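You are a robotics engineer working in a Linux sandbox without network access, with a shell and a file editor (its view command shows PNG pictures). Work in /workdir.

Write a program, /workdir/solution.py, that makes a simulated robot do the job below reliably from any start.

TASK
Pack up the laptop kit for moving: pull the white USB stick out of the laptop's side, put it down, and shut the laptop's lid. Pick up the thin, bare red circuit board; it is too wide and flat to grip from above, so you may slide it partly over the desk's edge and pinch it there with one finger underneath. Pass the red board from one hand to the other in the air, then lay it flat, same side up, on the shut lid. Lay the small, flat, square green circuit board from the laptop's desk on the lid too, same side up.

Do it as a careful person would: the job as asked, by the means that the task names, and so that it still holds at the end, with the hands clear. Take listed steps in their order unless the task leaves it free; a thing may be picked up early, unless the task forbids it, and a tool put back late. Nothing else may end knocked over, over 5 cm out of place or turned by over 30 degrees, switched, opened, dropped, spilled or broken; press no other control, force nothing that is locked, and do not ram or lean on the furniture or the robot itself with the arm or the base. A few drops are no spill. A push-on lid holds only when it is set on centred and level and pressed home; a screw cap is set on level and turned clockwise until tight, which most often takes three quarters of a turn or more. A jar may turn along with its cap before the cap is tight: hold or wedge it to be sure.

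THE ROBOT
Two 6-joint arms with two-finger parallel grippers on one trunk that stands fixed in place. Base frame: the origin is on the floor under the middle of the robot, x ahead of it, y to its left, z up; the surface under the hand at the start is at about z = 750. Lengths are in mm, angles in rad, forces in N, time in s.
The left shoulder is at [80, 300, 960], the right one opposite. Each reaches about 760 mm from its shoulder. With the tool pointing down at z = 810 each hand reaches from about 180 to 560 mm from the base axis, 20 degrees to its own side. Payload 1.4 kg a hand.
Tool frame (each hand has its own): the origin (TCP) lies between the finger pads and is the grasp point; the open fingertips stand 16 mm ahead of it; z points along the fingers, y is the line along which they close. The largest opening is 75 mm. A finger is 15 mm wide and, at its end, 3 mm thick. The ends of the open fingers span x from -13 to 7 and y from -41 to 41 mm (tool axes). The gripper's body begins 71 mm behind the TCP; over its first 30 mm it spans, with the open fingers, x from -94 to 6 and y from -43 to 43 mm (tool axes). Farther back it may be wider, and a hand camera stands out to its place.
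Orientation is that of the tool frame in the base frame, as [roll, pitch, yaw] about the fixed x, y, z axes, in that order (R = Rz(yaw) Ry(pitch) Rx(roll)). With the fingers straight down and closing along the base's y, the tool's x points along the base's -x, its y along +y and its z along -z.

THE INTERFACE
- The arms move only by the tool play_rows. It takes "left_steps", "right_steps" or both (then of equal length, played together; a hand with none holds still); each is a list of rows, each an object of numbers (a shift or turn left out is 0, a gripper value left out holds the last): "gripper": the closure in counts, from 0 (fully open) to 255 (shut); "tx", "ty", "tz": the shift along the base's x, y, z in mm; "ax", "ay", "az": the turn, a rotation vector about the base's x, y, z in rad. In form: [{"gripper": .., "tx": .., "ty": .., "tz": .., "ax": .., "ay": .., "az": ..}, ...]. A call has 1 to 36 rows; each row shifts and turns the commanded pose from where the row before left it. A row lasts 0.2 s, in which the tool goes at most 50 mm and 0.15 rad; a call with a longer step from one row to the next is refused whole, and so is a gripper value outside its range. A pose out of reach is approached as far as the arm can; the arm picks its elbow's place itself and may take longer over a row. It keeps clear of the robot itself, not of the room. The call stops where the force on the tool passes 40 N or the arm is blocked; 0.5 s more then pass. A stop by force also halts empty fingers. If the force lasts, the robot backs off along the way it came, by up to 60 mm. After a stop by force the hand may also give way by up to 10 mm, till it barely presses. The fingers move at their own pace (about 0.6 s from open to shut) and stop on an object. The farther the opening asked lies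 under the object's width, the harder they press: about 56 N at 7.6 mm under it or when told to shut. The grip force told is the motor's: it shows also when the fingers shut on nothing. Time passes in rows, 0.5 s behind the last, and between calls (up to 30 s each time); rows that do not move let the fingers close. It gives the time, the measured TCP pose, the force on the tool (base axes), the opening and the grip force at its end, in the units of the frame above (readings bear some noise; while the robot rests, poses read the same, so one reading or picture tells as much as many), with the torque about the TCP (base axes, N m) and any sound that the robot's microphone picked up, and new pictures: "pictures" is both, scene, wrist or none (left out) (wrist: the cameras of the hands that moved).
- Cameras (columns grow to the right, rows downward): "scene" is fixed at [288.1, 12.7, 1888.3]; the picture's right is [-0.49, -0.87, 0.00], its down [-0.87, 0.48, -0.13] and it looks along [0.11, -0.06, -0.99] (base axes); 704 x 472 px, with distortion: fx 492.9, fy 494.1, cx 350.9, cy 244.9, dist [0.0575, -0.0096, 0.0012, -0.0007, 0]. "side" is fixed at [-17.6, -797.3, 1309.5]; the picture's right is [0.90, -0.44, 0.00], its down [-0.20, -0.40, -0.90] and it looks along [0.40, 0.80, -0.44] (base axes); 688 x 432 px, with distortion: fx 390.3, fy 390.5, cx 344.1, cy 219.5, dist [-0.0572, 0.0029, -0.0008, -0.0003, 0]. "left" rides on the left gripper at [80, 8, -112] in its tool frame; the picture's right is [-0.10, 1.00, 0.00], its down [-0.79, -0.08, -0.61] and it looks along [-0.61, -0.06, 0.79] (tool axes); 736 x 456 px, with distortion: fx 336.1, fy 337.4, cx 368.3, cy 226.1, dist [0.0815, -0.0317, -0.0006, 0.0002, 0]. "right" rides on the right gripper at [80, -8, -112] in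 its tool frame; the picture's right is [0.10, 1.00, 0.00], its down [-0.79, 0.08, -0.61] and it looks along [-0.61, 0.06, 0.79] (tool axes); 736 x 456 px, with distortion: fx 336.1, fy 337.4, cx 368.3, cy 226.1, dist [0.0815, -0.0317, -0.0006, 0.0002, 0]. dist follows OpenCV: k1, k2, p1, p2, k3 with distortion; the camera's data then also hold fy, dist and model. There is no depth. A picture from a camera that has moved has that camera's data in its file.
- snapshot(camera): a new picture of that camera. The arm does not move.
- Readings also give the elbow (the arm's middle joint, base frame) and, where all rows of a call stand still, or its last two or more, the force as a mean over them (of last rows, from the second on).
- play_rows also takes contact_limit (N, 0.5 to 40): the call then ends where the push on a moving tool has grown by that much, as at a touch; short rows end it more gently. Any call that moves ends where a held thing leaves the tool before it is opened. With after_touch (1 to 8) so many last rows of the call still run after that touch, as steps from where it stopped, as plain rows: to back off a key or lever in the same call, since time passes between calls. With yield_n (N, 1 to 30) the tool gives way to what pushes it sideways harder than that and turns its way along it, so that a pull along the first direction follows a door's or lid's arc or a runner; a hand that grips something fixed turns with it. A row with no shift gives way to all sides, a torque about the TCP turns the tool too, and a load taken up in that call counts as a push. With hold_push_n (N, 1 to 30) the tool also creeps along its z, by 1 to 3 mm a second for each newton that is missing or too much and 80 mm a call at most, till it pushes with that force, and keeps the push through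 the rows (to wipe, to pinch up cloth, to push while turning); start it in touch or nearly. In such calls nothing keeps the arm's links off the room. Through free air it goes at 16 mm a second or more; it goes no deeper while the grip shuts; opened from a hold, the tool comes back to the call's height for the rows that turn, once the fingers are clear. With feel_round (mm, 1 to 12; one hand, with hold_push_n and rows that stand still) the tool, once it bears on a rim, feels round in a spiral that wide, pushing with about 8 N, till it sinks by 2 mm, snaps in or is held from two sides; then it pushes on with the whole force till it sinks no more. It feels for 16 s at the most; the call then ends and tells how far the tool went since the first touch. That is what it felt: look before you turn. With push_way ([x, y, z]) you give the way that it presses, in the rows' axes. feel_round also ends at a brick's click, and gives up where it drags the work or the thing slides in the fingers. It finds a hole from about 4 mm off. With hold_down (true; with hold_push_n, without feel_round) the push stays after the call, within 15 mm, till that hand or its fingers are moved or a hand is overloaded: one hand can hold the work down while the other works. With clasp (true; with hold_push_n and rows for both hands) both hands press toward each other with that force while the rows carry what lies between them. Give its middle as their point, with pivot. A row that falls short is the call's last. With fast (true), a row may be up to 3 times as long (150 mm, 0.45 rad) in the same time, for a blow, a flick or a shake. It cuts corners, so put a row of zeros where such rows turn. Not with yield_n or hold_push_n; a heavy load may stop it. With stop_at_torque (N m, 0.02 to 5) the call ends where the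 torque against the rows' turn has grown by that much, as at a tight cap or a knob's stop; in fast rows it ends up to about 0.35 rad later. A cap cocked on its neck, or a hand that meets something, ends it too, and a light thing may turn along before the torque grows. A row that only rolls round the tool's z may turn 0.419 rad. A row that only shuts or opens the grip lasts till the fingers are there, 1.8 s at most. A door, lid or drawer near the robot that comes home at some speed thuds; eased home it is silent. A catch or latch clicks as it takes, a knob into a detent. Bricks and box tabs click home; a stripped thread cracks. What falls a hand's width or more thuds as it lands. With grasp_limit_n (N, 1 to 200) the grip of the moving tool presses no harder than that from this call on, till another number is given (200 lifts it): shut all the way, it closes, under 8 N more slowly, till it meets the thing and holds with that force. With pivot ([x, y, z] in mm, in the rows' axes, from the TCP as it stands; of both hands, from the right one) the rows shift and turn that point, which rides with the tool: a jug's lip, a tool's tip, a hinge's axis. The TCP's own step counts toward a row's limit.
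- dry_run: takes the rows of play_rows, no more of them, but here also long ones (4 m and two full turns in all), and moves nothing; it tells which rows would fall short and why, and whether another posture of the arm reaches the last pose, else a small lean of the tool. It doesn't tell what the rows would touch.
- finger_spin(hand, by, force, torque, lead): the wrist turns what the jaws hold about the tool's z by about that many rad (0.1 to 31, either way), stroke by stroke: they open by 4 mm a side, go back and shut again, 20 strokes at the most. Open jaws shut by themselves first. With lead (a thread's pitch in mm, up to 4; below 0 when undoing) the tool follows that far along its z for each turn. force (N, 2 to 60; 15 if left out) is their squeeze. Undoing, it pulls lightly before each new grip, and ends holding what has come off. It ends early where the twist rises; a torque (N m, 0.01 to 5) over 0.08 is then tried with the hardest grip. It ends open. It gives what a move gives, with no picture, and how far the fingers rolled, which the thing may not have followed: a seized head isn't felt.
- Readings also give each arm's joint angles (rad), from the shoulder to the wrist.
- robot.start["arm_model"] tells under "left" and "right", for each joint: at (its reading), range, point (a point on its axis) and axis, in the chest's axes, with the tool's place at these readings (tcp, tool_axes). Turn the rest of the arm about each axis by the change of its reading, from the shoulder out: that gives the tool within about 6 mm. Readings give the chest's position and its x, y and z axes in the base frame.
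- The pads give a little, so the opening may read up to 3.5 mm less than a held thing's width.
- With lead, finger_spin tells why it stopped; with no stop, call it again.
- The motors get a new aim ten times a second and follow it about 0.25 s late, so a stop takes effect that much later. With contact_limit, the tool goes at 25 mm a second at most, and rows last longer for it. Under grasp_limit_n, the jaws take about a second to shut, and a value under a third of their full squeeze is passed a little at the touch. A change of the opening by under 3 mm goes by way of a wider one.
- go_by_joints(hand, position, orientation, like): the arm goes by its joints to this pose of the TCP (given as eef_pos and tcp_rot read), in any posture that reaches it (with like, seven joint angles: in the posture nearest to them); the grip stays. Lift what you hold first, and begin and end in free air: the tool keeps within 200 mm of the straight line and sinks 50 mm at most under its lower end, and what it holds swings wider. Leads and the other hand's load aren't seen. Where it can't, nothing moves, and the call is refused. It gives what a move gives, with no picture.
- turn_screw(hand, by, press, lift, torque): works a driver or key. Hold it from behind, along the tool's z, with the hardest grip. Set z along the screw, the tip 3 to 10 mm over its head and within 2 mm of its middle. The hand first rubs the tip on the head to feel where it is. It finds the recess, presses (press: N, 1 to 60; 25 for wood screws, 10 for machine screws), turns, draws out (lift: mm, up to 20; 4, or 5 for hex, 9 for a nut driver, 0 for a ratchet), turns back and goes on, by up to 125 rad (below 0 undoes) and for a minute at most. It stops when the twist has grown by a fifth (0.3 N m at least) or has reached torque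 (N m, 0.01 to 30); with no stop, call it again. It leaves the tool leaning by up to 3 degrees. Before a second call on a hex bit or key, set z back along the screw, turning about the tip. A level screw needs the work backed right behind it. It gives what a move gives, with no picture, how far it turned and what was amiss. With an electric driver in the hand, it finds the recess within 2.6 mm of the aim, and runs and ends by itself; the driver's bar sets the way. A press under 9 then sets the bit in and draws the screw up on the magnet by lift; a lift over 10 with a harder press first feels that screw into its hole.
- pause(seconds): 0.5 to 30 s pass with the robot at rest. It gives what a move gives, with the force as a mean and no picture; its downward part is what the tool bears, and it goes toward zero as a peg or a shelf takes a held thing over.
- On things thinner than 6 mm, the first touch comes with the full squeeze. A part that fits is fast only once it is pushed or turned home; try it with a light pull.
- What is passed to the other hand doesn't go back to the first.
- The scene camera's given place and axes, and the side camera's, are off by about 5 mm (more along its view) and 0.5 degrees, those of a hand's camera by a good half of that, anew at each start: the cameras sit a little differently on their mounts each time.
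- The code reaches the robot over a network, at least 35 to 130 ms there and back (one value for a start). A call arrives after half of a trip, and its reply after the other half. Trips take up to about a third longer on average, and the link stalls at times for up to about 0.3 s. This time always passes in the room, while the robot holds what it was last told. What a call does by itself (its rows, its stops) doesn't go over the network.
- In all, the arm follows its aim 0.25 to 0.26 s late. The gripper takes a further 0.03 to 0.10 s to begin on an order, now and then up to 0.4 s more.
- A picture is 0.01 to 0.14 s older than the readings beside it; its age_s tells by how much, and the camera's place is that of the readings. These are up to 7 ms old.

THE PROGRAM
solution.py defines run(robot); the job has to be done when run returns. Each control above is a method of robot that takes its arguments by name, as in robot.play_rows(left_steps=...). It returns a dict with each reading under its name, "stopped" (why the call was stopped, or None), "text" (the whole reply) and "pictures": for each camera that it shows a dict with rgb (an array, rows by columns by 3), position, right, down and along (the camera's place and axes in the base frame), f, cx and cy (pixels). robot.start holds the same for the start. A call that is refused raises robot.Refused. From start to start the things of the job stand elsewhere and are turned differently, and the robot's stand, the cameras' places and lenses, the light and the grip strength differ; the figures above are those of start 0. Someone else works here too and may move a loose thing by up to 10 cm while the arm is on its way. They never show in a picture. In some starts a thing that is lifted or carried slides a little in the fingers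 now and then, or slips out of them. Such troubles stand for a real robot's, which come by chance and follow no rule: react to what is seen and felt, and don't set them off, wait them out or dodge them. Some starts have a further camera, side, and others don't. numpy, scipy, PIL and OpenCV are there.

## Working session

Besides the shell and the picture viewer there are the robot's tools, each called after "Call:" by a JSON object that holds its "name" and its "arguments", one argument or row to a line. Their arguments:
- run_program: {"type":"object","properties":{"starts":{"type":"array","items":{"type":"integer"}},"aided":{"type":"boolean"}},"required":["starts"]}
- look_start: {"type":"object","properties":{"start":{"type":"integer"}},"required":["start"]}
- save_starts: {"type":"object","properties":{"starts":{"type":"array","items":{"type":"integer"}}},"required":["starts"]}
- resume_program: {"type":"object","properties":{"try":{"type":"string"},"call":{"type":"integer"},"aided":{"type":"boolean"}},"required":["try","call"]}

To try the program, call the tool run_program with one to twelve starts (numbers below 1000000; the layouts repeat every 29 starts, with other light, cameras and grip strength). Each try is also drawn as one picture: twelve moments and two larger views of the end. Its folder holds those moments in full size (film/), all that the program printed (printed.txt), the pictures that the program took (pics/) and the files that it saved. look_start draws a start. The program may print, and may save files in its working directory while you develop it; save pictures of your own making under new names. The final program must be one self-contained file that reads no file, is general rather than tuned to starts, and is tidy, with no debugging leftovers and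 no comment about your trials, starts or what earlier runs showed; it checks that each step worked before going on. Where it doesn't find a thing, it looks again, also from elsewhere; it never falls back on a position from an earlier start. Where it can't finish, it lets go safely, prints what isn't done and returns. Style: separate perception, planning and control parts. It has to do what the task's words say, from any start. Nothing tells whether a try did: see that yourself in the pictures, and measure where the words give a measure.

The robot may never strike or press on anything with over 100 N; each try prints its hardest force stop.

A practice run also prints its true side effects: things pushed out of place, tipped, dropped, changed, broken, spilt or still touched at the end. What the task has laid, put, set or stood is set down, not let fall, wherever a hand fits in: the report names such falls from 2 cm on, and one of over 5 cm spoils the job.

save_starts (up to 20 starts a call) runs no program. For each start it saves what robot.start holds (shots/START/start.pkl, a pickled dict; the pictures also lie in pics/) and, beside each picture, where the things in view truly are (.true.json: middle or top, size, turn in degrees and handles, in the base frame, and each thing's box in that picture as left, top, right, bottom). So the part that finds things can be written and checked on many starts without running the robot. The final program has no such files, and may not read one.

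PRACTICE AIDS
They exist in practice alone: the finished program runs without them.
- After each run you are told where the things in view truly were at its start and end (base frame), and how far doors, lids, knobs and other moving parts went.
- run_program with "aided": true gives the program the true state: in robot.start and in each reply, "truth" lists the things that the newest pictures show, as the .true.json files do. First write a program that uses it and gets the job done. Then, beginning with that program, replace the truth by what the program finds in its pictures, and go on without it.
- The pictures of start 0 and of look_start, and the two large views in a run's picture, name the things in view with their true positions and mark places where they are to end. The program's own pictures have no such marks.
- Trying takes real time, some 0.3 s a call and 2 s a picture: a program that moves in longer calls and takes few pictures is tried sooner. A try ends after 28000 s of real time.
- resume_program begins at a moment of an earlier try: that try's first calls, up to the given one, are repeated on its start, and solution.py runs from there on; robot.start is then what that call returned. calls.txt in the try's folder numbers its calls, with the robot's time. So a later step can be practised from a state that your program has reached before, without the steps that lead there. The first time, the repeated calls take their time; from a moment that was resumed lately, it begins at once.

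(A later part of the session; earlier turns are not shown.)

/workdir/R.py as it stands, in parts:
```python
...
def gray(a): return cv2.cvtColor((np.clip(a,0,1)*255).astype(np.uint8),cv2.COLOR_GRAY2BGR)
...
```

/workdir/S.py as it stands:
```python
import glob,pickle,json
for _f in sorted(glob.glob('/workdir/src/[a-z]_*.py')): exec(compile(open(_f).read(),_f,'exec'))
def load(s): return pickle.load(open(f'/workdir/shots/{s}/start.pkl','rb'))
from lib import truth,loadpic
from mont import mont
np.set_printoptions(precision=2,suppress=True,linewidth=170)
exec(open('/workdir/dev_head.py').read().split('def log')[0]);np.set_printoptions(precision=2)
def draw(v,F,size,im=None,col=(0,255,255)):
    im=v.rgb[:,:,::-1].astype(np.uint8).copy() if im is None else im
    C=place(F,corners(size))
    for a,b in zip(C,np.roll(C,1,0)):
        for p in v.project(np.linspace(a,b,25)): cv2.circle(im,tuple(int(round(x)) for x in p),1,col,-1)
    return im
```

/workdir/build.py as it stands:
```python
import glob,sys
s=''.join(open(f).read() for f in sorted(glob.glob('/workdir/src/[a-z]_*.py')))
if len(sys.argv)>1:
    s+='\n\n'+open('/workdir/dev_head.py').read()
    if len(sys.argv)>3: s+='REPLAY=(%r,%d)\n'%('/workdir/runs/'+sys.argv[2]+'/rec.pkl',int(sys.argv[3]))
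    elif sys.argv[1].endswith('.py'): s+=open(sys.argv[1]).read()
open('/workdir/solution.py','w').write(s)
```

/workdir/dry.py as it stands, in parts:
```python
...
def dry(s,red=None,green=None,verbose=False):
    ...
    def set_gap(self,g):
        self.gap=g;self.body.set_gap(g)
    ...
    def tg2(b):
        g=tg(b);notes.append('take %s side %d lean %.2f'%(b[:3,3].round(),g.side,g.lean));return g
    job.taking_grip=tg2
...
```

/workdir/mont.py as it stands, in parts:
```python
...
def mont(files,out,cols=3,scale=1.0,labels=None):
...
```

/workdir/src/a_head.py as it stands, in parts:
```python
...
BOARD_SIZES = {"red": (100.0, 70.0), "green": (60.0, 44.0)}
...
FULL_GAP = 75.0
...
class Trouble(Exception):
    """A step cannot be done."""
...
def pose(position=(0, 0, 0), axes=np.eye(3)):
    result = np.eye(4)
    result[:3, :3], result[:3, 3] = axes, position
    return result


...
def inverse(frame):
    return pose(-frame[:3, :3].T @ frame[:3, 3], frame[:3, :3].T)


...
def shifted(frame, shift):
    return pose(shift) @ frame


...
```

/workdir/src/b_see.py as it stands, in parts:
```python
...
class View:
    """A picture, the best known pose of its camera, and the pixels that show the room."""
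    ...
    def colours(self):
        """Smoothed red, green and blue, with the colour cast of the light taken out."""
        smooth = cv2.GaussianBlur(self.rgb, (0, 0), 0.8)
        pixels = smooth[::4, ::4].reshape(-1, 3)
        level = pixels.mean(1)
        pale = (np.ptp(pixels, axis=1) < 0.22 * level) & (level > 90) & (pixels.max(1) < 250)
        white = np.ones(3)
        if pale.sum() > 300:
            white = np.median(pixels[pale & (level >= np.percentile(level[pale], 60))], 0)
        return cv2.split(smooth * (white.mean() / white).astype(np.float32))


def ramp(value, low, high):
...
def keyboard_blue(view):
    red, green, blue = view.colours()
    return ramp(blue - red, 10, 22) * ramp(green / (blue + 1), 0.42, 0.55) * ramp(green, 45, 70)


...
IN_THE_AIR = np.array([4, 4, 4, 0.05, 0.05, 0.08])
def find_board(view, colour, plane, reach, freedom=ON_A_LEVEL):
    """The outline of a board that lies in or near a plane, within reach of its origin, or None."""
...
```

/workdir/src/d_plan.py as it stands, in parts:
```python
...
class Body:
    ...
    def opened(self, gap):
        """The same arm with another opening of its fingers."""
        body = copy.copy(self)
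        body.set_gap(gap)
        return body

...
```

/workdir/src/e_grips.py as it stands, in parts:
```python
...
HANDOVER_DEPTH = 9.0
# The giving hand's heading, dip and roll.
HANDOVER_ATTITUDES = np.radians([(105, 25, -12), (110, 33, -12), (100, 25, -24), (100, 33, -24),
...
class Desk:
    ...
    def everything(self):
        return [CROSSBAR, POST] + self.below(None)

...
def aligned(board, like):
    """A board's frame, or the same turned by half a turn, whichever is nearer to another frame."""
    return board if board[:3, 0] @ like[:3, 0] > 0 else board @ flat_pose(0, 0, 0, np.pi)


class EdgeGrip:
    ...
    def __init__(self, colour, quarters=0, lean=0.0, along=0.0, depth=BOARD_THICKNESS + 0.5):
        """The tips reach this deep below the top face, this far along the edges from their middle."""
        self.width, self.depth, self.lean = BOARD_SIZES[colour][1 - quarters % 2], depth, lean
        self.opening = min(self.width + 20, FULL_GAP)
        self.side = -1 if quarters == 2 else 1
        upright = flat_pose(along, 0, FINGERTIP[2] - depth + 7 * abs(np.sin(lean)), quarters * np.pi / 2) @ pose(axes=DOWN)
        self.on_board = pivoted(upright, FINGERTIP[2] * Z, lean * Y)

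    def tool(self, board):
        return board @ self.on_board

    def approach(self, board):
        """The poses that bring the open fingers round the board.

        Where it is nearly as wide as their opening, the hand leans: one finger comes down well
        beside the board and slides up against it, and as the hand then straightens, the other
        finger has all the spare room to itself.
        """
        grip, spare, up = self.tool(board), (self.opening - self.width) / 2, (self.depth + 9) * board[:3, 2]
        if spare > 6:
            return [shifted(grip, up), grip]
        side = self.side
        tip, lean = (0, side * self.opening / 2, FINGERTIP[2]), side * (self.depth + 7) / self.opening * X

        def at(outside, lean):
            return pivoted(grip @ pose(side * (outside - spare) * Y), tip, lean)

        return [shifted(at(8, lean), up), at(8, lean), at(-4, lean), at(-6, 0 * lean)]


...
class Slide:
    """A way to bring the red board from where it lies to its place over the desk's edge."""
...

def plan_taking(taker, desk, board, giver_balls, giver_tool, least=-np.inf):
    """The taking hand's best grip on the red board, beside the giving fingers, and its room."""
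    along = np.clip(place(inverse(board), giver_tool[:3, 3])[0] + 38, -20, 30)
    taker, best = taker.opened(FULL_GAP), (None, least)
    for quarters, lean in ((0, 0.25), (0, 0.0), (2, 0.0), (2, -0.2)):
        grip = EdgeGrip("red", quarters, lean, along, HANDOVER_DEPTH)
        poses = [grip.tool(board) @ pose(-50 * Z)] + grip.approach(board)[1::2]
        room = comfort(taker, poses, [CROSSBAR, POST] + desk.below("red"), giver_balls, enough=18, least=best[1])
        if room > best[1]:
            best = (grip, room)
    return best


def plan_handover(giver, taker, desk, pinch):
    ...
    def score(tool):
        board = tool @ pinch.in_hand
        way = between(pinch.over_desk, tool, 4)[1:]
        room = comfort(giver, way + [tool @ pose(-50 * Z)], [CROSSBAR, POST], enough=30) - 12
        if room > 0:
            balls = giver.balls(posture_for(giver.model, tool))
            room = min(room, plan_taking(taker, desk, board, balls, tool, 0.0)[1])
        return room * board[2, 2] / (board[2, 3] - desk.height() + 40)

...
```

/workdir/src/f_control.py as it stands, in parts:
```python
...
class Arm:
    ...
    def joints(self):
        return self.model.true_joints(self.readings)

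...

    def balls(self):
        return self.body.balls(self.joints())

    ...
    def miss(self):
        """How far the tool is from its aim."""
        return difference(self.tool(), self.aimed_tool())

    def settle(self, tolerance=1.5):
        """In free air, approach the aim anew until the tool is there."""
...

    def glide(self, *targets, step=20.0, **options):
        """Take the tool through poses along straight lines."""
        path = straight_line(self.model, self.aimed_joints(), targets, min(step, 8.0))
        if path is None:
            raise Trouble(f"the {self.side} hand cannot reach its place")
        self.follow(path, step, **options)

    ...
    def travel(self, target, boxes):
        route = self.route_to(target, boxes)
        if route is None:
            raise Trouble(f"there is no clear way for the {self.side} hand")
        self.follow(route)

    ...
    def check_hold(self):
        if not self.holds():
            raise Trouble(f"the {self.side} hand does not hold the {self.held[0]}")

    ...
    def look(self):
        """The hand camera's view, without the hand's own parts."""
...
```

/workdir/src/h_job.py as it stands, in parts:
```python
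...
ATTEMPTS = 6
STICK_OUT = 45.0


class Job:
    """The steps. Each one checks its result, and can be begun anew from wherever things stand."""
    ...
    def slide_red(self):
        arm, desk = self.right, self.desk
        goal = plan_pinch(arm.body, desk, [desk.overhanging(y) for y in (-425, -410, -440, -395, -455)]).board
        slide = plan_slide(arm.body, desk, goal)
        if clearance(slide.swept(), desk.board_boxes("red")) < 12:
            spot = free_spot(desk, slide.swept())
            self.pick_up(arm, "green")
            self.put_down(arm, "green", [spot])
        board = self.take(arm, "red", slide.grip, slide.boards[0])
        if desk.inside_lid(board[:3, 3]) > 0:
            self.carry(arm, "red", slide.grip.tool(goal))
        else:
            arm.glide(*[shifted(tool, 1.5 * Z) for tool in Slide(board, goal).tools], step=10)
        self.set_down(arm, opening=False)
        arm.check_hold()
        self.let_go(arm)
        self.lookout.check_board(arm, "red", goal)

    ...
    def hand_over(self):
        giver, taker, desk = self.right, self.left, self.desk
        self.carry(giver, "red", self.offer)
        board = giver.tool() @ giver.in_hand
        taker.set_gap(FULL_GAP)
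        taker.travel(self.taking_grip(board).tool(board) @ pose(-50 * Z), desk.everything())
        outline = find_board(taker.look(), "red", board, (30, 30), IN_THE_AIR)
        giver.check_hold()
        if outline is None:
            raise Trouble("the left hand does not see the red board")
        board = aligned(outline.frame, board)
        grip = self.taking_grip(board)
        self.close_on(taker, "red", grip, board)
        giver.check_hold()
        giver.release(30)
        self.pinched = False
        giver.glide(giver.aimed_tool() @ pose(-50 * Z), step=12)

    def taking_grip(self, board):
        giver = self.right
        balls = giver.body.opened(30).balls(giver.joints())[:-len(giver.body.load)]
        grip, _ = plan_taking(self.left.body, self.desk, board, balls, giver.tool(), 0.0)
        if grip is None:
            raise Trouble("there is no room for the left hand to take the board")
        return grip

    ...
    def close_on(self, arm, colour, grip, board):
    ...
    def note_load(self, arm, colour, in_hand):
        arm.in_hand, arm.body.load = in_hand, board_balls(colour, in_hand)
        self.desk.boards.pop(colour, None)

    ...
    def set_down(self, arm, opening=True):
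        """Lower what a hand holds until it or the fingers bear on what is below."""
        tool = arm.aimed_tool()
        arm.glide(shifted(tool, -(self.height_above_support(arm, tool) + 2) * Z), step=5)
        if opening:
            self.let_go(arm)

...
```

View /workdir/v/m.png

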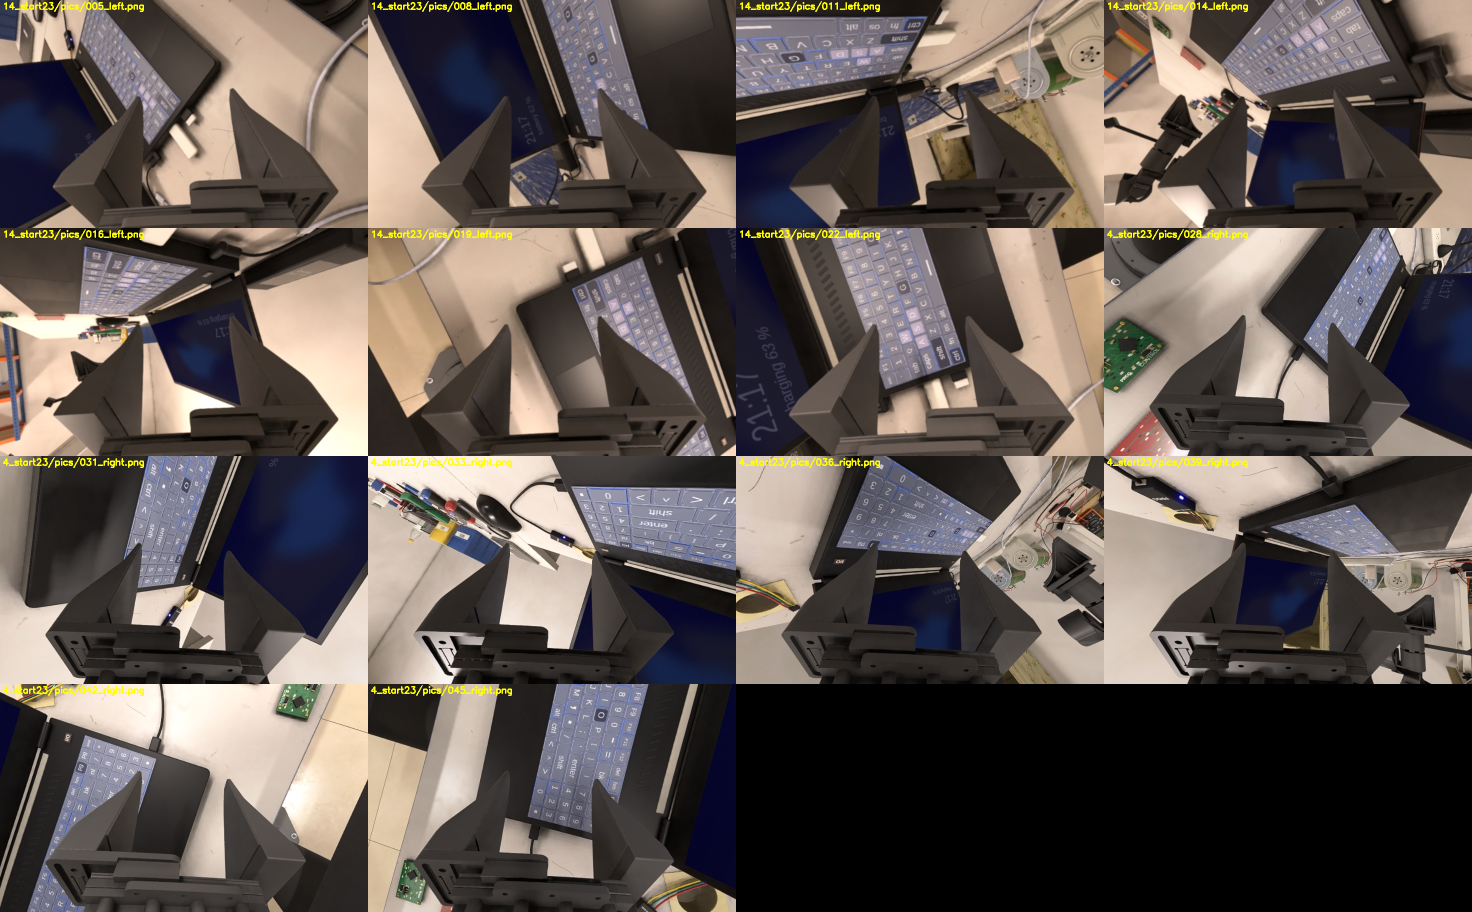

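```bash
cd /workdir && cat > t44.py <<'E'
from R import *
rec=pickle.load(open('runs/014_start23/rec.pkl','rb'))
ims=[];k=0
for n,kw,r in rec['calls'][:40]:
    for side in('left','right'):
        if side in r.get('pictures',{}):
            v=View(r['pictures'][side]);ims.append(gray(keyboard_blue(v)))
            sm=cv2.GaussianBlur(v.rgb,(0,0),.8);px=sm[::4,::4].reshape(-1,3);lv=px.mean(1)
            pale=(np.ptp(px,axis=1)<.22*lv)&(lv>90)&(px.max(1)<250)
            c=cv2.merge(v.colours());g=(c.sum((0,1))/sm.sum((0,1)))
            print(side,pale.sum(),g,'fingers',np.median(sm[400:450,250:500].reshape(-1,3),0),'bright',np.median(px[(lv>150)&(px.max(1)<250)],0))
mont(ims,'v/m.png',4,.4)
E
python3 t44.py
```

```text
left 1779 [0.95 1.04 1.02] fingers [77.35 67.45 60.43] bright [203.58 176.63 156.48]
left 1961 [0.98 1.05 0.98] fingers [69.09 59.7  53.01] bright [225.85 195.9  171.3 ]
left 3316 [0.96 1.03 1.01] fingers [40.03 33.29 29.38] bright [197.23 171.48 151.86]
left 2987 [0.96 1.03 1.01] fingers [49.5  41.66 36.06] bright [201.91 174.69 155.76]
left 1526 [0.96 1.04 1.  ] fingers [60.85 51.51 43.69] bright [222.17 192.25 170.43]
left 2272 [0.97 1.05 0.99] fingers [60.67 51.9  44.73] bright [205.67 174.54 152.02]
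left 3741 [0.97 1.04 0.99] fingers [103.76  91.02  82.69] bright [197.62 169.18 156.31]
right 8984 [0.93 1.01 1.08] fingers [55.06 50.67 47.62] bright [200.47 183.75 172.36]
right 6510 [0.94 1.   1.06] fingers [46.33 41.99 39.2 ] bright [234.42 219.43 206.06]
right 9421 [0.94 1.   1.06] fingers [39.46 35.54 33.14] bright [212.06 195.25 182.92]
right 9509 [0.92 1.01 1.08] fingers [43.55 39.46 36.78] bright [199.43 183.62 169.51]
right 9893 [0.93 1.   1.08] fingers [52.34 46.32 42.33] bright [200.6  184.5  172.12]
right 6084 [0.93 1.   1.08] fingers [61.42 56.82 53.95] bright [228.23 209.01 186.49]
right 6144 [0.93 1.01 1.07] fingers [54.61 50.52 48.29] bright [204.7  186.9  165.41]
```

View /workdir/v/m.png

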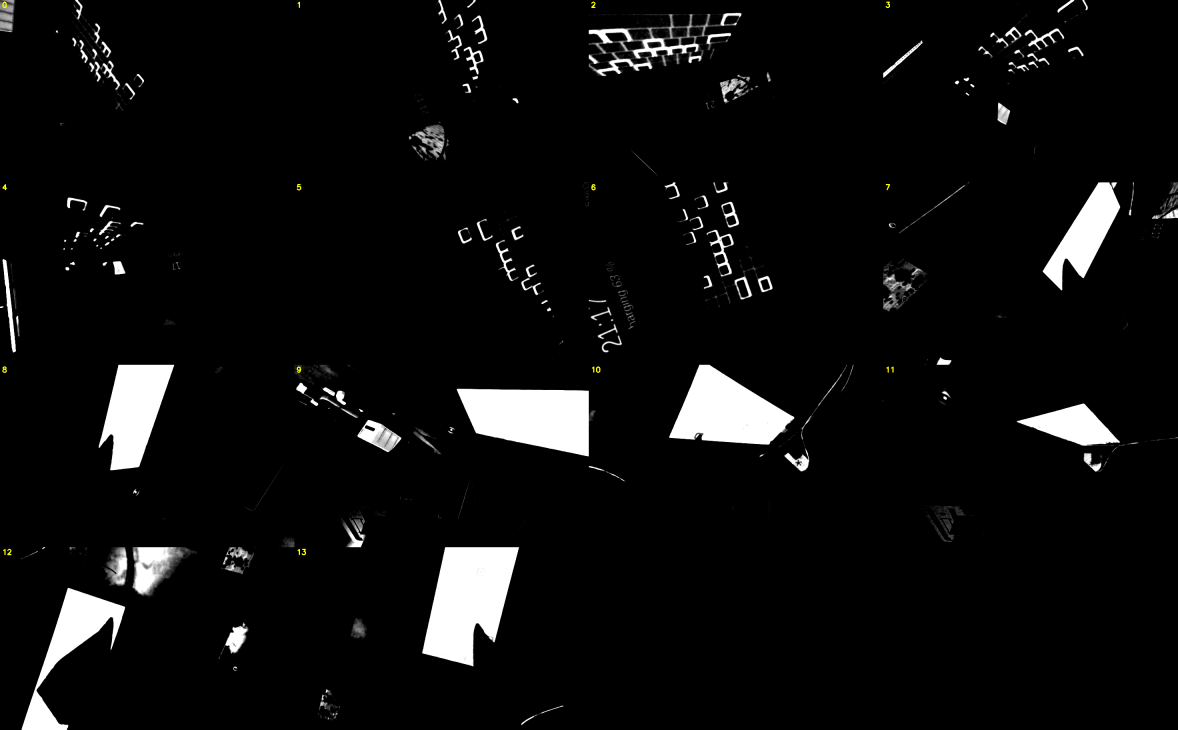

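```bash
cd /workdir && python3 - <<'E'
p='src/b_see.py';s=open(p).read()
old=s[s.index("        pixels = smooth[::4, ::4].reshape(-1, 3)"):s.index("        return cv2.split(smooth")]
new='''        pixels = smooth[::4, ::4].reshape(-1, 3)
        pixels = pixels[(pixels.max(1) < 250) & (pixels.min(1) > 20)]
        level = pixels.mean(1)
        tints = pixels / level[:, None]
        white = np.median(tints, 0)
        pale = (np.ptp(tints / white, axis=1) < 0.12) & (level > 90)
        if pale.sum() > 300:
            white = np.median(tints[pale & (level >= np.percentile(level[pale], 60))], 0)
'''
s=s.replace(old,new);open(p,'w').write(s)
E
cat > t45.py <<'E'
from R import *
import os
def gains(v):
    sm=cv2.GaussianBlur(v.rgb,(0,0),.8);return cv2.merge(v.colours()).sum((0,1))/sm.sum((0,1))
for d in sorted(glob.glob('runs/01[34]*')):
    rec=pickle.load(open(d+'/rec.pkl','rb'));G={}
    for n,kw,r in rec['calls']:
        if not isinstance(r,str):
            for c,p in r.get('pictures',{}).items(): G.setdefault(c,[]).append(gains(View(p)))
    print(d,' | '.join('%s %s±%s'%(c,np.median(g,0),abs(g-np.median(g,0)).max(0)) for c,g in G.items()))
A={}
for s in range(40):
    st=load(s)
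    for c,p in st['pictures'].items(): A.setdefault(c,[]).append(gains(View(p)))
for c,g in A.items(): print(c,np.min(g,0),np.max(g,0))
E
python3 t45.py
```

```text
runs/013_start0 scene [0.97 1.01 1.01]±[0. 0. 0.] | left [0.98 1.01 1.02]±[0.01 0.   0.01] | right [0.98 1.01 1.01]±[0.01 0.   0.  ]
runs/014_start18 scene [0.97 1.   1.04]±[0. 0. 0.] | left [0.96 1.   1.05]±[0.   0.   0.01] | right [0.99 0.99 1.02]±[0.01 0.   0.01]
runs/014_start23 scene [0.92 1.   1.1 ]±[0. 0. 0.] | left [0.88 1.01 1.15]±[0.01 0.   0.01] | right [0.93 1.   1.07]±[0.02 0.   0.02]
runs/014_start5 scene [0.93 1.01 1.07]±[0. 0. 0.] | left [0.97 0.99 1.05]±[0.01 0.   0.01] | right [0.95 0.99 1.06]±[0.01 0.   0.01]
runs/014_start6 scene [0.97 0.99 1.04]±[0. 0. 0.] | left [0.91 1.   1.11]±[0.   0.   0.01] | right [0.96 0.99 1.05]±[0.01 0.   0.01]
runs/014_start7 scene [0.97 0.99 1.04]±[0. 0. 0.] | left [0.97 0.99 1.04]±[0.01 0.   0.01] | right [0.94 1.01 1.07]±[0.01 0.   0.01]
runs/014_start8 scene [0.97 0.98 1.05]±[0. 0. 0.] | left [0.96 0.98 1.06]±[0.01 0.   0.01] | right [1.02 0.99 0.99]±[0.01 0.   0.01]
scene [0.89 0.98 0.97] [1.03 1.01 1.13]
right [0.89 0.98 0.94] [1.07 1.01 1.13]
left [0.88 0.97 0.91] [1.12 1.01 1.16]
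side [0.88 0.97 0.98] [1.05 1.02 1.13]
```

```bash
cd /workdir && python3 - <<'E'
p='src/h_job.py';s=open(p).read()
s=s.replace('''            arm.glide(*[shifted(tool, 1.5 * Z) for tool in Slide(board, goal).tools], step=10)
        self.set_down(arm, opening=False)
''','''            arm.glide(*[shifted(tool, SKIM * Z) for tool in Slide(board, goal).tools], step=10)
        arm.settle()
        arm.check_arrival()
        self.set_down(arm, opening=False)
''')
s=s.replace('''STICK_OUT = 45.0
''','''STICK_OUT = 45.0
# A board is slid this lightly, so that it does not catch in the gap between two desks.
SKIM = 5.0
''')
old=s[s.index("        board = giver.tool() @ giver.in_hand\n"):s.index('''        self.close_on(taker, "red", grip, board)''')]
new='''        taker.set_gap(FULL_GAP)
        grip = self.taking_grip((0, 2))
        taker.travel(grip.tool(giver.load_frame()) @ pose(-50 * Z), desk.everything())
        outline = find_board(taker.look(), "red", giver.load_frame(), (30, 30), IN_THE_AIR)
        giver.check_hold()
        if outline is None:
            raise Trouble("the left hand does not see the red board")
        board = aligned(outline.frame, giver.load_frame())
        self.note_load(giver, "red", inverse(giver.tool()) @ board)
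        grip = self.taking_grip([grip.quarters])
'''
s=s.replace(old,new)
s=s.replace('''    def taking_grip(self, board):
        giver = self.right
        balls = giver.body.opened(30).balls(giver.joints())[:-len(giver.body.load)]
        grip, _ = plan_taking(self.left.body, self.desk, board, balls, giver.tool(), 0.0)
''','''    def taking_grip(self, ways_round):
        giver = self.right
        balls = giver.body.opened(30).balls(giver.joints())[:-len(giver.body.load)]
        grip, _ = plan_taking(self.left.body, self.desk, giver.load_frame(), balls, giver.tool(), ways_round)
''')
open(p,'w').write(s)
p='src/e_grips.py';s=open(p).read()
s=s.replace('''giver_tool, least=-np.inf):''','''giver_tool, ways_round=(0, 2)):''')
s=s.replace('''    taker, best = taker.opened(FULL_GAP), (None, least)
    for quarters, lean in ((0, 0.25), (0, 0.0), (2, 0.0), (2, -0.2)):
''','''    taker, best = taker.opened(FULL_GAP), (None, 0.0)
    for quarters, lean in [(quarters, lean) for quarters in ways_round for lean in HANDOVER_LEANS[quarters]]:
''')
s=s.replace("plan_taking(taker, desk, board, balls, tool, 0.0)[1]","plan_taking(taker, desk, board, balls, tool)[1]")
s=s.replace('''# The giving hand's heading''','''# The taking hand's leans, for each way round that it may hold the board.
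HANDOVER_LEANS = {0: (0.25, 0.0), 2: (0.0, -0.2)}
# The giving hand's heading''')
s=s.replace('''        self.width, self.depth, self.lean = BOARD_SIZES[colour][1 - quarters % 2], depth, lean
''','''        self.width, self.depth, self.quarters = BOARD_SIZES[colour][1 - quarters % 2], depth, quarters
''')
s=s.replace('''        self.side = -1 if quarters == 2 else 1
''','')
s=s.replace("        side = self.side\n","        side = -1 if self.quarters == 2 else 1\n")
open(p,'w').write(s)
p='src/f_control.py';s=open(p).read()
s=s.replace('''    def balls(self):
''','''    def load_frame(self):
        return self.tool() @ self.in_hand

    def balls(self):
''')
s=s.replace('''    def glide(self''','''    def check_arrival(self):
        if np.linalg.norm(self.miss()[:3]) > 8:
            raise Trouble(f"something holds the {self.side} hand back")

    def glide(self''')
open(p,'w').write(s)
p='dry.py';s=open(p).read()
s=s.replace("notes.append('take %s side %d lean %.2f'%(b[:3,3].round(),g.side,g.lean))","notes.append('take %s q%d'%(job.right.load_frame()[:3,3].round(),g.quarters))")
open(p,'w').write(s)
E
grep -n "\.lean\|\.side\b" src/e_grips.py src/h_job.py; OMP_NUM_THREADS=1 python3 dry.py 7 | cut -c1-400; python3 build.py dev
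```

```text
src/h_job.py:138:        desk, sign = self.desk, SIDE_SIGN[arm.side]
src/h_job.py:237:                print(f"The {arm.side} hand stays where it is: {trouble}.")
7 ok 8s 850 shut lid 12/0; pinch red 19/10; slide red 24/0; take green 20/2; lay green 20/6; pinch red 19/10; pass 0.16/12; take [ 335. -215.  808.] q0; take [ 335. -215.  808.] q0; lay red 19/9; take green 20/0; lay green 20/8 {'bar': (37, 'pinch_red'), 'joint': (1, 'park'), 'arm': (20, 'carry')}
```

Call:
{"name": "run_program", "arguments": {
  "starts": [23,7,1,3,4,9,10,11],
  "aided": true
}}

```text
start 23: the program ran to its end; ended at 358 s after 190 calls; force stops 0; side effects: none; picture: runs/015_start23/film.png
truly, at the start (base frame, mm): white usb stick middle [436.0, 249.0, 761.0], turned 3.0 degrees; laptop lid middle [611.0, 48.0, 890.0], turned to 109.0 degrees (shut 0.0, open 109.0); bare circuit board middle [348.0, -338.0, 753.0], turned 90.0 degrees; laptop middle [444.0, 27.0, 761.0], turned 3.0 degrees; control board middle [255.0, -290.0, 755.0], turned 92.0 degrees; mouse receiver middle [398.0, 228.0, 761.0], turned 3.0 degrees; programmer lead middle [490.0, -266.0, 753.0]; phone lead middle [333.0, 391.0, 758.0]; laptop charging plug middle [521.0, 234.0, 761.0], turned 3.0 degrees; upload key middle [524.0, 201.0, 773.0], slid to -0.0 (shut 0.0, open 1.0); mouse middle [540.0, -385.0, 769.0], turned 0.0 degrees; phone lead plug middle [499.0, 475.0, 843.0], turned -28.0 degrees; phone charger middle [499.0, 475.0, 806.0], turned -28.0 degrees; phone lead connector middle [575.0, 298.0, 753.0], turned -59.0 degrees; mouse wheel middle [571.0, -385.0, 773.0], turned to 0.0 degrees (shut 0.0, open 360.0); chip programmer middle [585.0, -226.0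, 756.0], turned -24.0 degrees
truly, at the end (base frame, mm): white usb stick middle [434.0, 291.0, 754.0], turned 4.0 degrees; laptop lid middle [445.0, 38.0, 779.0], turned to -0.0 degrees (shut 0.0, open 109.0); bare circuit board middle [425.0, 94.0, 785.0], turned 4.0 degrees; laptop middle [444.0, 27.0, 761.0], turned 3.0 degrees; control board middle [429.0, -21.0, 787.0], turned -177.0 degrees; phone lead middle [333.0, 391.0, 758.0]; mouse receiver middle [398.0, 228.0, 761.0], turned 3.0 degrees; programmer lead middle [490.0, -266.0, 753.0]; laptop charging plug middle [521.0, 234.0, 761.0], turned 3.0 degrees; mouse middle [540.0, -385.0, 769.0], turned 0.0 degrees; plain power strip middle [542.0, 451.0, 764.0], turned -28.0 degrees; mouse wheel middle [571.0, -385.0, 773.0], turned to 0.0 degrees (shut 0.0, open 360.0); phone lead connector middle [575.0, 298.0, 753.0], turned -59.0 degrees; chip programmer middle [585.0, -226.0, 756.0], turned -24.0 degrees; laptop charging lead middle [621.0, 336.0, 770.0]; laptop mains plug middle [619.0, 414.0, 803.0], turned -28.0 degrees
truly, parts that move: laptop lid turns from 0 (shut) to 109 (open) degrees: 109 at the start, -0 to 109.1 on the way, -0 at the end; upload key slides from 0 (shut) to 1 (open) mm: -0 at the start, -0 to -0 on the way, -0 at the end; mouse wheel turns from 0 (shut) to 360 (open) degrees: 0 at the start, 0 to 0 on the way, 0 at the end; laptop power key slides from 0 (shut) to 1 (open) mm: -0 at the start, -0 to -0 on the way, -0 at the end
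Trouble: the right hand does not hold the red board.
The laptop kit is packed.

start 7: the program ran to its end; ended at 303 s after 161 calls; force stops 0; side effects: none; picture: runs/015_start7/film.png
truly, at the start (base frame, mm): white usb stick middle [486.0, 199.0, 761.0], turned 3.0 degrees; laptop lid middle [661.0, -2.0, 890.0], turned to 109.0 degrees (shut 0.0, open 109.0); bare circuit board middle [368.0, -294.0, 753.0], turned -31.0 degrees; laptop middle [494.0, -23.0, 761.0], turned 3.0 degrees; control board middle [390.0, -404.0, 755.0], turned 167.0 degrees; phone lead middle [383.0, 341.0, 758.0]; mouse receiver middle [448.0, 178.0, 761.0], turned 3.0 degrees; programmer lead middle [540.0, -316.0, 753.0]; phone lead plug middle [549.0, 425.0, 843.0], turned -28.0 degrees; phone charger middle [549.0, 425.0, 806.0], turned -28.0 degrees; laptop charging plug middle [571.0, 184.0, 761.0], turned 3.0 degrees; plain power strip middle [592.0, 401.0, 764.0], turned -28.0 degrees; mouse middle [590.0, -435.0, 769.0], turned 0.0 degrees; laptop power key middle [593.0, -164.0, 773.0], slid to -0.0 (shut 0.0, open 1.0); upload key middle [574.0, 151.0, 773.0], slid to -0.0 (shut 0.0, open 1.0); chip programmer middle [635.0, -276.0, 756.0], turned -24.0 degrees
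truly, at the end (base frame, mm): white usb stick middle [481.0, 240.0, 754.0], turned 4.0 degrees; laptop lid middle [495.0, -12.0, 779.0], turned to -0.0 degrees (shut 0.0, open 109.0); bare circuit board middle [442.0, 85.0, 785.0], turned 4.0 degrees; laptop middle [494.0, -23.0, 761.0], turned 3.0 degrees; control board middle [450.0, -75.0, 787.0], turned -177.0 degrees; phone lead middle [383.0, 341.0, 758.0]; mouse receiver middle [448.0, 178.0, 761.0], turned 3.0 degrees; phone lead plug middle [549.0, 425.0, 843.0], turned -28.0 degrees; phone charger middle [549.0, 425.0, 806.0], turned -28.0 degrees; programmer lead middle [540.0, -316.0, 753.0]; plain power strip middle [592.0, 401.0, 764.0], turned -28.0 degrees; laptop charging plug middle [571.0, 184.0, 761.0], turned 3.0 degrees; mouse middle [590.0, -435.0, 769.0], turned 0.0 degrees; current sensor middle [255.0, 611.0, 754.0], turned 25.0 degrees; red load wire middle [293.0, 645.0, 785.0]; phone lead connector middle [625.0, 248.0, 753.0], turned -59.0 degrees
truly, parts that move: laptop lid turns from 0 (shut) to 109 (open) degrees: 109 at the start, -0 to 109.1 on the way, -0 at the end; laptop power key slides from 0 (shut) to 1 (open) mm: -0 at the start, -0 to -0 on the way, -0 at the end; upload key slides from 0 (shut) to 1 (open) mm: -0 at the start, -0 to -0 on the way, -0 at the end
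The laptop kit is packed.

start 1: the program ran to its end; ended at 298 s after 158 calls; force stops 0; side effects: none; picture: runs/015_start1/film.png
truly, at the start (base frame, mm): white usb stick middle [486.0, 249.0, 761.0], turned 3.0 degrees; laptop lid middle [661.0, 48.0, 890.0], turned to 109.0 degrees (shut 0.0, open 109.0); bare circuit board middle [373.0, -243.0, 753.0], turned 151.0 degrees; laptop middle [494.0, 27.0, 761.0], turned 3.0 degrees; control board middle [353.0, -357.0, 755.0], turned -137.0 degrees; mouse receiver middle [448.0, 228.0, 761.0], turned 3.0 degrees; phone lead middle [383.0, 391.0, 758.0]; programmer lead middle [540.0, -266.0, 753.0]; laptop charging plug middle [571.0, 234.0, 761.0], turned 3.0 degrees; upload key middle [574.0, 201.0, 773.0], slid to -0.0 (shut 0.0, open 1.0); phone lead plug middle [549.0, 475.0, 843.0], turned -28.0 degrees; mouse middle [590.0, -385.0, 769.0], turned 0.0 degrees; phone charger middle [549.0, 475.0, 806.0], turned -28.0 degrees; phone lead connector middle [625.0, 298.0, 753.0], turned -59.0 degrees; plain power strip middle [592.0, 451.0, 764.0], turned -28.0 degrees; chip programmer middle [635.0, -226.0, 756.0], turned -24.0 degrees
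truly, at the end (base frame, mm): white usb stick middle [483.0, 291.0, 754.0], turned 3.0 degrees; laptop lid middle [495.0, 38.0, 779.0], turned to -0.0 degrees (shut 0.0, open 109.0); bare circuit board middle [443.0, 90.0, 785.0], turned -177.0 degrees; laptop middle [494.0, 27.0, 761.0], turned 3.0 degrees; control board middle [452.0, -67.0, 787.0], turned -177.0 degrees; phone lead middle [383.0, 391.0, 758.0]; mouse receiver middle [448.0, 228.0, 761.0], turned 3.0 degrees; programmer lead middle [540.0, -266.0, 753.0]; phone lead plug middle [549.0, 475.0, 843.0], turned -28.0 degrees; phone charger middle [549.0, 475.0, 806.0], turned -28.0 degrees; laptop charging plug middle [571.0, 234.0, 761.0], turned 3.0 degrees; mouse middle [590.0, -385.0, 769.0], turned 0.0 degrees; upload key middle [574.0, 201.0, 773.0], slid to -0.0 (shut 0.0, open 1.0); plain power strip middle [592.0, 451.0, 764.0], turned -28.0 degrees; phone lead connector middle [625.0, 298.0, 753.0], turned -59.0 degrees; chip programmer middle [635.0, -226.0, 756.0], turned -24.0 degrees
truly, parts that move: laptop lid turns from 0 (shut) to 109 (open) degrees: 109 at the start, -0 to 109.1 on the way, -0 at the end; upload key slides from 0 (shut) to 1 (open) mm: -0 at the start, -0 to -0 on the way, -0 at the end; laptop power key slides from 0 (shut) to 1 (open) mm: -0 at the start, -0 to -0 on the way, -0 at the end; mouse wheel turns from 0 (shut) to 360 (open) degrees: 0 at the start, 0 to 0 on the way, 0 at the end
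The laptop kit is packed.

start 3: the program ran to its end; ended at 312 s after 166 calls; force stops 0; side effects: none; picture: runs/015_start3/film.png
truly, at the start (base frame, mm): white usb stick middle [486.0, 299.0, 761.0], turned 3.0 degrees; laptop lid middle [661.0, 98.0, 890.0], turned to 109.0 degrees (shut 0.0, open 109.0); bare circuit board middle [354.0, -196.0, 753.0], turned -69.0 degrees; laptop middle [494.0, 77.0, 761.0], turned 3.0 degrees; control board middle [310.0, -330.0, 755.0], turned 87.0 degrees; mouse receiver middle [448.0, 278.0, 761.0], turned 3.0 degrees; phone lead middle [383.0, 441.0, 758.0]; laptop charging plug middle [571.0, 284.0, 761.0], turned 3.0 degrees; programmer lead middle [540.0, -216.0, 753.0]; upload key middle [574.0, 251.0, 773.0], slid to -0.0 (shut 0.0, open 1.0); mouse middle [590.0, -335.0, 769.0], turned 0.0 degrees; mouse wheel middle [621.0, -335.0, 773.0], turned to 0.0 degrees (shut 0.0, open 360.0); phone lead connector middle [625.0, 348.0, 753.0], turned -59.0 degrees; phone lead plug middle [549.0, 525.0, 843.0], turned -28.0 degrees; phone charger middle [549.0, 525.0, 806.0], turned -28.0 degrees; chip programmer middle [635.0, -176.0, 756.0], turned -24.0 degrees
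truly, at the end (base frame, mm): white usb stick middle [483.0, 340.0, 754.0], turned 4.0 degrees; laptop lid middle [495.0, 88.0, 779.0], turned to -0.0 degrees (shut 0.0, open 109.0); bare circuit board middle [439.0, 184.0, 785.0], turned 4.0 degrees; laptop middle [494.0, 77.0, 761.0], turned 3.0 degrees; control board middle [453.0, -17.0, 787.0], turned 138.0 degrees; mouse receiver middle [448.0, 278.0, 761.0], turned 3.0 degrees; phone lead middle [383.0, 441.0, 758.0]; programmer lead middle [540.0, -216.0, 753.0]; laptop charging plug middle [571.0, 284.0, 761.0], turned 3.0 degrees; upload key middle [574.0, 251.0, 773.0], slid to -0.0 (shut 0.0, open 1.0); mouse middle [590.0, -335.0, 769.0], turned 0.0 degrees; phone lead plug middle [549.0, 525.0, 843.0], turned -28.0 degrees; phone charger middle [549.0, 525.0, 806.0], turned -28.0 degrees; phone lead connector middle [625.0, 348.0, 753.0], turned -59.0 degrees; plain power strip middle [592.0, 501.0, 764.0], turned -28.0 degrees; chip programmer middle [635.0, -176.0, 756.0], turned -24.0 degrees
truly, parts that move: laptop lid turns from 0 (shut) to 109 (open) degrees: 109 at the start, -0 to 109.1 on the way, -0 at the end; upload key slides from 0 (shut) to 1 (open) mm: -0 at the start, -0 to -0 on the way, -0 at the end; mouse wheel turns from 0 (shut) to 360 (open) degrees: 0 at the start, 0 to 0 on the way, 0 at the end; laptop power key slides from 0 (shut) to 1 (open) mm: -0 at the start, -0 to -0 on the way, -0 at the end
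The laptop kit is packed.

start 4: the program ran to its end; ended at 311 s after 163 calls; force stops 0; side effects: none; picture: runs/015_start4/film.png
truly, at the start (base frame, mm): white usb stick middle [486.0, 299.0, 761.0], turned 3.0 degrees; laptop lid middle [661.0, 98.0, 890.0], turned to 109.0 degrees (shut 0.0, open 109.0); bare circuit board middle [373.0, -197.0, 753.0], turned 153.0 degrees; laptop middle [494.0, 77.0, 761.0], turned 3.0 degrees; control board middle [346.0, -313.0, 755.0], turned -38.0 degrees; mouse receiver middle [448.0, 278.0, 761.0], turned 3.0 degrees; phone lead middle [383.0, 441.0, 758.0]; programmer lead middle [540.0, -216.0, 753.0]; laptop charging plug middle [571.0, 284.0, 761.0], turned 3.0 degrees; upload key middle [574.0, 251.0, 773.0], slid to -0.0 (shut 0.0, open 1.0); mouse middle [590.0, -335.0, 769.0], turned 0.0 degrees; mouse wheel middle [621.0, -335.0, 773.0], turned to 0.0 degrees (shut 0.0, open 360.0); phone lead connector middle [625.0, 348.0, 753.0], turned -59.0 degrees; phone lead plug middle [549.0, 525.0, 843.0], turned -28.0 degrees; phone charger middle [549.0, 525.0, 806.0], turned -28.0 degrees; chip programmer middle [635.0, -176.0, 756.0], turned -24.0 degrees
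truly, at the end (base frame, mm): white usb stick middle [484.0, 340.0, 754.0], turned 4.0 degrees; laptop lid middle [495.0, 88.0, 779.0], turned to -0.0 degrees (shut 0.0, open 109.0); bare circuit board middle [474.0, 140.0, 785.0], turned -176.0 degrees; laptop middle [494.0, 77.0, 761.0], turned 3.0 degrees; control board middle [454.0, -18.0, 787.0], turned 138.0 degrees; phone lead middle [383.0, 441.0, 758.0]; mouse receiver middle [448.0, 278.0, 761.0], turned 3.0 degrees; laptop charging plug middle [571.0, 284.0, 761.0], turned 3.0 degrees; programmer lead middle [540.0, -216.0, 753.0]; mouse middle [590.0, -335.0, 769.0], turned 0.0 degrees; phone lead plug middle [549.0, 525.0, 843.0], turned -28.0 degrees; phone charger middle [549.0, 525.0, 806.0], turned -28.0 degrees; phone lead connector middle [625.0, 348.0, 753.0], turned -59.0 degrees; plain power strip middle [592.0, 501.0, 764.0], turned -28.0 degrees; laptop charging lead middle [671.0, 386.0, 770.0]; chip programmer middle [635.0, -176.0, 756.0], turned -24.0 degrees
truly, parts that move: laptop lid turns from 0 (shut) to 109 (open) degrees: 109 at the start, -0 to 109.1 on the way, -0 at the end; upload key slides from 0 (shut) to 1 (open) mm: -0 at the start, -0 to -0 on the way, -0 at the end; mouse wheel turns from 0 (shut) to 360 (open) degrees: 0 at the start, 0 to 0 on the way, 0 at the end; laptop power key slides from 0 (shut) to 1 (open) mm: -0 at the start, -0 to -0 on the way, -0 at the end
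The laptop kit is packed.

start 9: the program ran to its end; ended at 146 s after 75 calls; force stops 0; side effects: none; picture: runs/015_start9/film.png
truly, at the start (base frame, mm): white usb stick middle [486.0, 299.0, 761.0], turned 3.0 degrees; laptop lid middle [661.0, 98.0, 890.0], turned to 109.0 degrees (shut 0.0, open 109.0); bare circuit board middle [360.0, -203.0, 753.0], turned 17.0 degrees; laptop middle [494.0, 77.0, 761.0], turned 3.0 degrees; control board middle [349.0, -310.0, 755.0], turned -54.0 degrees; mouse receiver middle [448.0, 278.0, 761.0], turned 3.0 degrees; phone lead middle [383.0, 441.0, 758.0]; programmer lead middle [540.0, -216.0, 753.0]; laptop charging plug middle [571.0, 284.0, 761.0], turned 3.0 degrees; upload key middle [574.0, 251.0, 773.0], slid to -0.0 (shut 0.0, open 1.0); mouse middle [590.0, -335.0, 769.0], turned 0.0 degrees; phone lead connector middle [625.0, 348.0, 753.0], turned -59.0 degrees; phone lead plug middle [549.0, 525.0, 843.0], turned -28.0 degrees; phone charger middle [549.0, 525.0, 806.0], turned -28.0 degrees; chip programmer middle [635.0, -176.0, 756.0], turned -24.0 degrees; plain power strip middle [592.0, 501.0, 764.0], turned -28.0 degrees
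truly, at the end (base frame, mm): white usb stick middle [484.0, 340.0, 754.0], turned 0.0 degrees; laptop lid middle [661.0, 98.0, 890.0], turned to 109.1 degrees (shut 0.0, open 109.0); bare circuit board middle [360.0, -203.0, 753.0], turned 17.0 degrees; laptop middle [494.0, 77.0, 761.0], turned 3.0 degrees; control board middle [349.0, -310.0, 755.0], turned -54.0 degrees; phone lead middle [383.0, 441.0, 758.0]; mouse receiver middle [448.0, 278.0, 761.0], turned 3.0 degrees; programmer lead middle [540.0, -216.0, 753.0]; laptop charging plug middle [571.0, 284.0, 761.0], turned 3.0 degrees; upload key middle [574.0, 251.0, 773.0], slid to -0.0 (shut 0.0, open 1.0); mouse middle [590.0, -335.0, 769.0], turned 0.0 degrees; phone lead plug middle [549.0, 525.0, 843.0], turned -28.0 degrees; phone charger middle [549.0, 525.0, 806.0], turned -28.0 degrees; phone lead connector middle [625.0, 348.0, 753.0], turned -59.0 degrees; plain power strip middle [592.0, 501.0, 764.0], turned -28.0 degrees; chip programmer middle [635.0, -176.0, 756.0], turned -24.0 degrees
truly, parts that move: laptop lid turns from 0 (shut) to 109 (open) degrees: 109 at the start, 109 to 109.1 on the way, 109.1 at the end; upload key slides from 0 (shut) to 1 (open) mm: -0 at the start, -0 to -0 on the way, -0 at the end; laptop power key slides from 0 (shut) to 1 (open) mm: -0 at the start, -0 to -0 on the way, -0 at the end
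Trouble: there is no room to shut the lid.
Trouble: there is no room to shut the lid.
Trouble: there is no room to shut the lid.
Trouble: there is no room to shut the lid.
Trouble: there is no room to shut the lid.
Trouble: there is no room to shut the lid.
Not done: shut the lid; pick up the red board and pass it to the other hand; lay the red board on the lid; lay the green board on the lid; take the hands away.

start 10: the program ran to its end; ended at 324 s after 161 calls; force stops 0; side effects: none; picture: runs/015_start10/film.png
truly, at the start (base frame, mm): white usb stick middle [436.0, 199.0, 761.0], turned 3.0 degrees; laptop lid middle [611.0, -2.0, 890.0], turned to 109.0 degrees (shut 0.0, open 109.0); bare circuit board middle [347.0, -344.0, 753.0], turned -5.0 degrees; laptop middle [444.0, -23.0, 761.0], turned 3.0 degrees; control board middle [364.0, -447.0, 755.0], turned -87.0 degrees; phone lead middle [333.0, 341.0, 758.0]; programmer lead middle [490.0, -316.0, 753.0]; mouse receiver middle [398.0, 178.0, 761.0], turned 3.0 degrees; phone charger middle [499.0, 425.0, 806.0], turned -28.0 degrees; laptop charging plug middle [521.0, 184.0, 761.0], turned 3.0 degrees; plain power strip middle [542.0, 401.0, 764.0], turned -28.0 degrees; upload key middle [524.0, 151.0, 773.0], slid to -0.0 (shut 0.0, open 1.0); phone lead connector middle [575.0, 248.0, 753.0], turned -59.0 degrees; mouse middle [540.0, -435.0, 769.0], turned 0.0 degrees; laptop power key middle [543.0, -164.0, 773.0], slid to -0.0 (shut 0.0, open 1.0); chip programmer middle [585.0, -276.0, 756.0], turned -24.0 degrees
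truly, at the end (base frame, mm): white usb stick middle [433.0, 240.0, 754.0], turned 3.0 degrees; laptop lid middle [445.0, -12.0, 779.0], turned to -0.0 degrees (shut 0.0, open 109.0); bare circuit board middle [414.0, 42.0, 785.0], turned -177.0 degrees; laptop middle [444.0, -23.0, 761.0], turned 3.0 degrees; control board middle [400.0, -71.0, 787.0], turned -177.0 degrees; phone lead middle [333.0, 341.0, 758.0]; programmer lead middle [490.0, -315.0, 753.0]; mouse receiver middle [398.0, 178.0, 761.0], turned 3.0 degrees; plain power strip middle [542.0, 401.0, 764.0], turned -28.0 degrees; mouse middle [540.0, -435.0, 769.0], turned 0.0 degrees; laptop charging plug middle [521.0, 185.0, 761.0], turned 3.0 degrees; phone lead connector middle [575.0, 248.0, 753.0], turned -59.0 degrees; chip programmer middle [585.0, -276.0, 756.0], turned -24.0 degrees; laptop mains plug middle [619.0, 364.0, 803.0], turned -28.0 degrees; laptop charging lead middle [621.0, 286.0, 770.0]; red load wire middle [243.0, 645.0, 785.0]
truly, parts that move: laptop lid turns from 0 (shut) to 109 (open) degrees: 109 at the start, -0 to 109.1 on the way, -0 at the end; upload key slides from 0 (shut) to 1 (open) mm: -0 at the start, -0 to -0 on the way, -0 at the end; laptop power key slides from 0 (shut) to 1 (open) mm: -0 at the start, -0 to -0 on the way, -0 at the end; mouse wheel turns from 0 (shut) to 360 (open) degrees: 0 at the start, 0 to 0 on the way, 0 at the end
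The laptop kit is packed.

start 11: the program ran to its end; ended at 278 s after 145 calls; force stops 0; side effects: none; picture: runs/015_start11/film.png
truly, at the start (base frame, mm): white usb stick middle [486.0, 199.0, 761.0], turned 3.0 degrees; laptop lid middle [661.0, -2.0, 890.0], turned to 109.0 degrees (shut 0.0, open 109.0); bare circuit board middle [309.0, -332.0, 753.0], turned 113.0 degrees; laptop middle [494.0, -23.0, 761.0], turned 3.0 degrees; control board middle [409.0, -365.0, 755.0], turned -81.0 degrees; phone lead middle [383.0, 341.0, 758.0]; mouse receiver middle [448.0, 178.0, 761.0], turned 3.0 degrees; programmer lead middle [540.0, -316.0, 753.0]; phone lead plug middle [549.0, 425.0, 843.0], turned -28.0 degrees; phone charger middle [549.0, 425.0, 806.0], turned -28.0 degrees; laptop charging plug middle [571.0, 184.0, 761.0], turned 3.0 degrees; plain power strip middle [592.0, 401.0, 764.0], turned -28.0 degrees; upload key middle [574.0, 151.0, 773.0], slid to -0.0 (shut 0.0, open 1.0); laptop power key middle [593.0, -164.0, 773.0], slid to -0.0 (shut 0.0, open 1.0); mouse middle [590.0, -435.0, 769.0], turned 0.0 degrees; chip programmer middle [635.0, -276.0, 756.0], turned -24.0 degrees
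truly, at the end (base frame, mm): white usb stick middle [480.0, 237.0, 754.0], turned 5.0 degrees; laptop lid middle [495.0, -12.0, 779.0], turned to -0.0 degrees (shut 0.0, open 109.0); bare circuit board middle [439.0, 85.0, 785.0], turned -177.0 degrees; laptop middle [494.0, -23.0, 761.0], turned 3.0 degrees; control board middle [449.0, -73.0, 787.0], turned 2.0 degrees; phone lead middle [383.0, 341.0, 758.0]; mouse receiver middle [448.0, 178.0, 761.0], turned 3.0 degrees; phone lead plug middle [549.0, 425.0, 843.0], turned -28.0 degrees; phone charger middle [549.0, 425.0, 806.0], turned -28.0 degrees; programmer lead middle [540.0, -316.0, 753.0]; plain power strip middle [592.0, 401.0, 764.0], turned -28.0 degrees; laptop charging plug middle [571.0, 184.0, 761.0], turned 3.0 degrees; mouse middle [590.0, -435.0, 769.0], turned 0.0 degrees; current sensor middle [255.0, 611.0, 754.0], turned 25.0 degrees; mouse wheel middle [621.0, -435.0, 773.0], turned to 0.0 degrees (shut 0.0, open 360.0); red load wire middle [293.0, 645.0, 785.0]
truly, parts that move: laptop lid turns from 0 (shut) to 109 (open) degrees: 109 at the start, -0 to 109.1 on the way, -0 at the end; upload key slides from 0 (shut) to 1 (open) mm: -0 at the start, -0 to -0 on the way, -0 at the end; laptop power key slides from 0 (shut) to 1 (open) mm: -0 at the start, -0 to -0 on the way, -0 at the end; mouse wheel turns from 0 (shut) to 360 (open) degrees: 0 at the start, 0 to 0 on the way, 0 at the end
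The laptop kit is packed.
```

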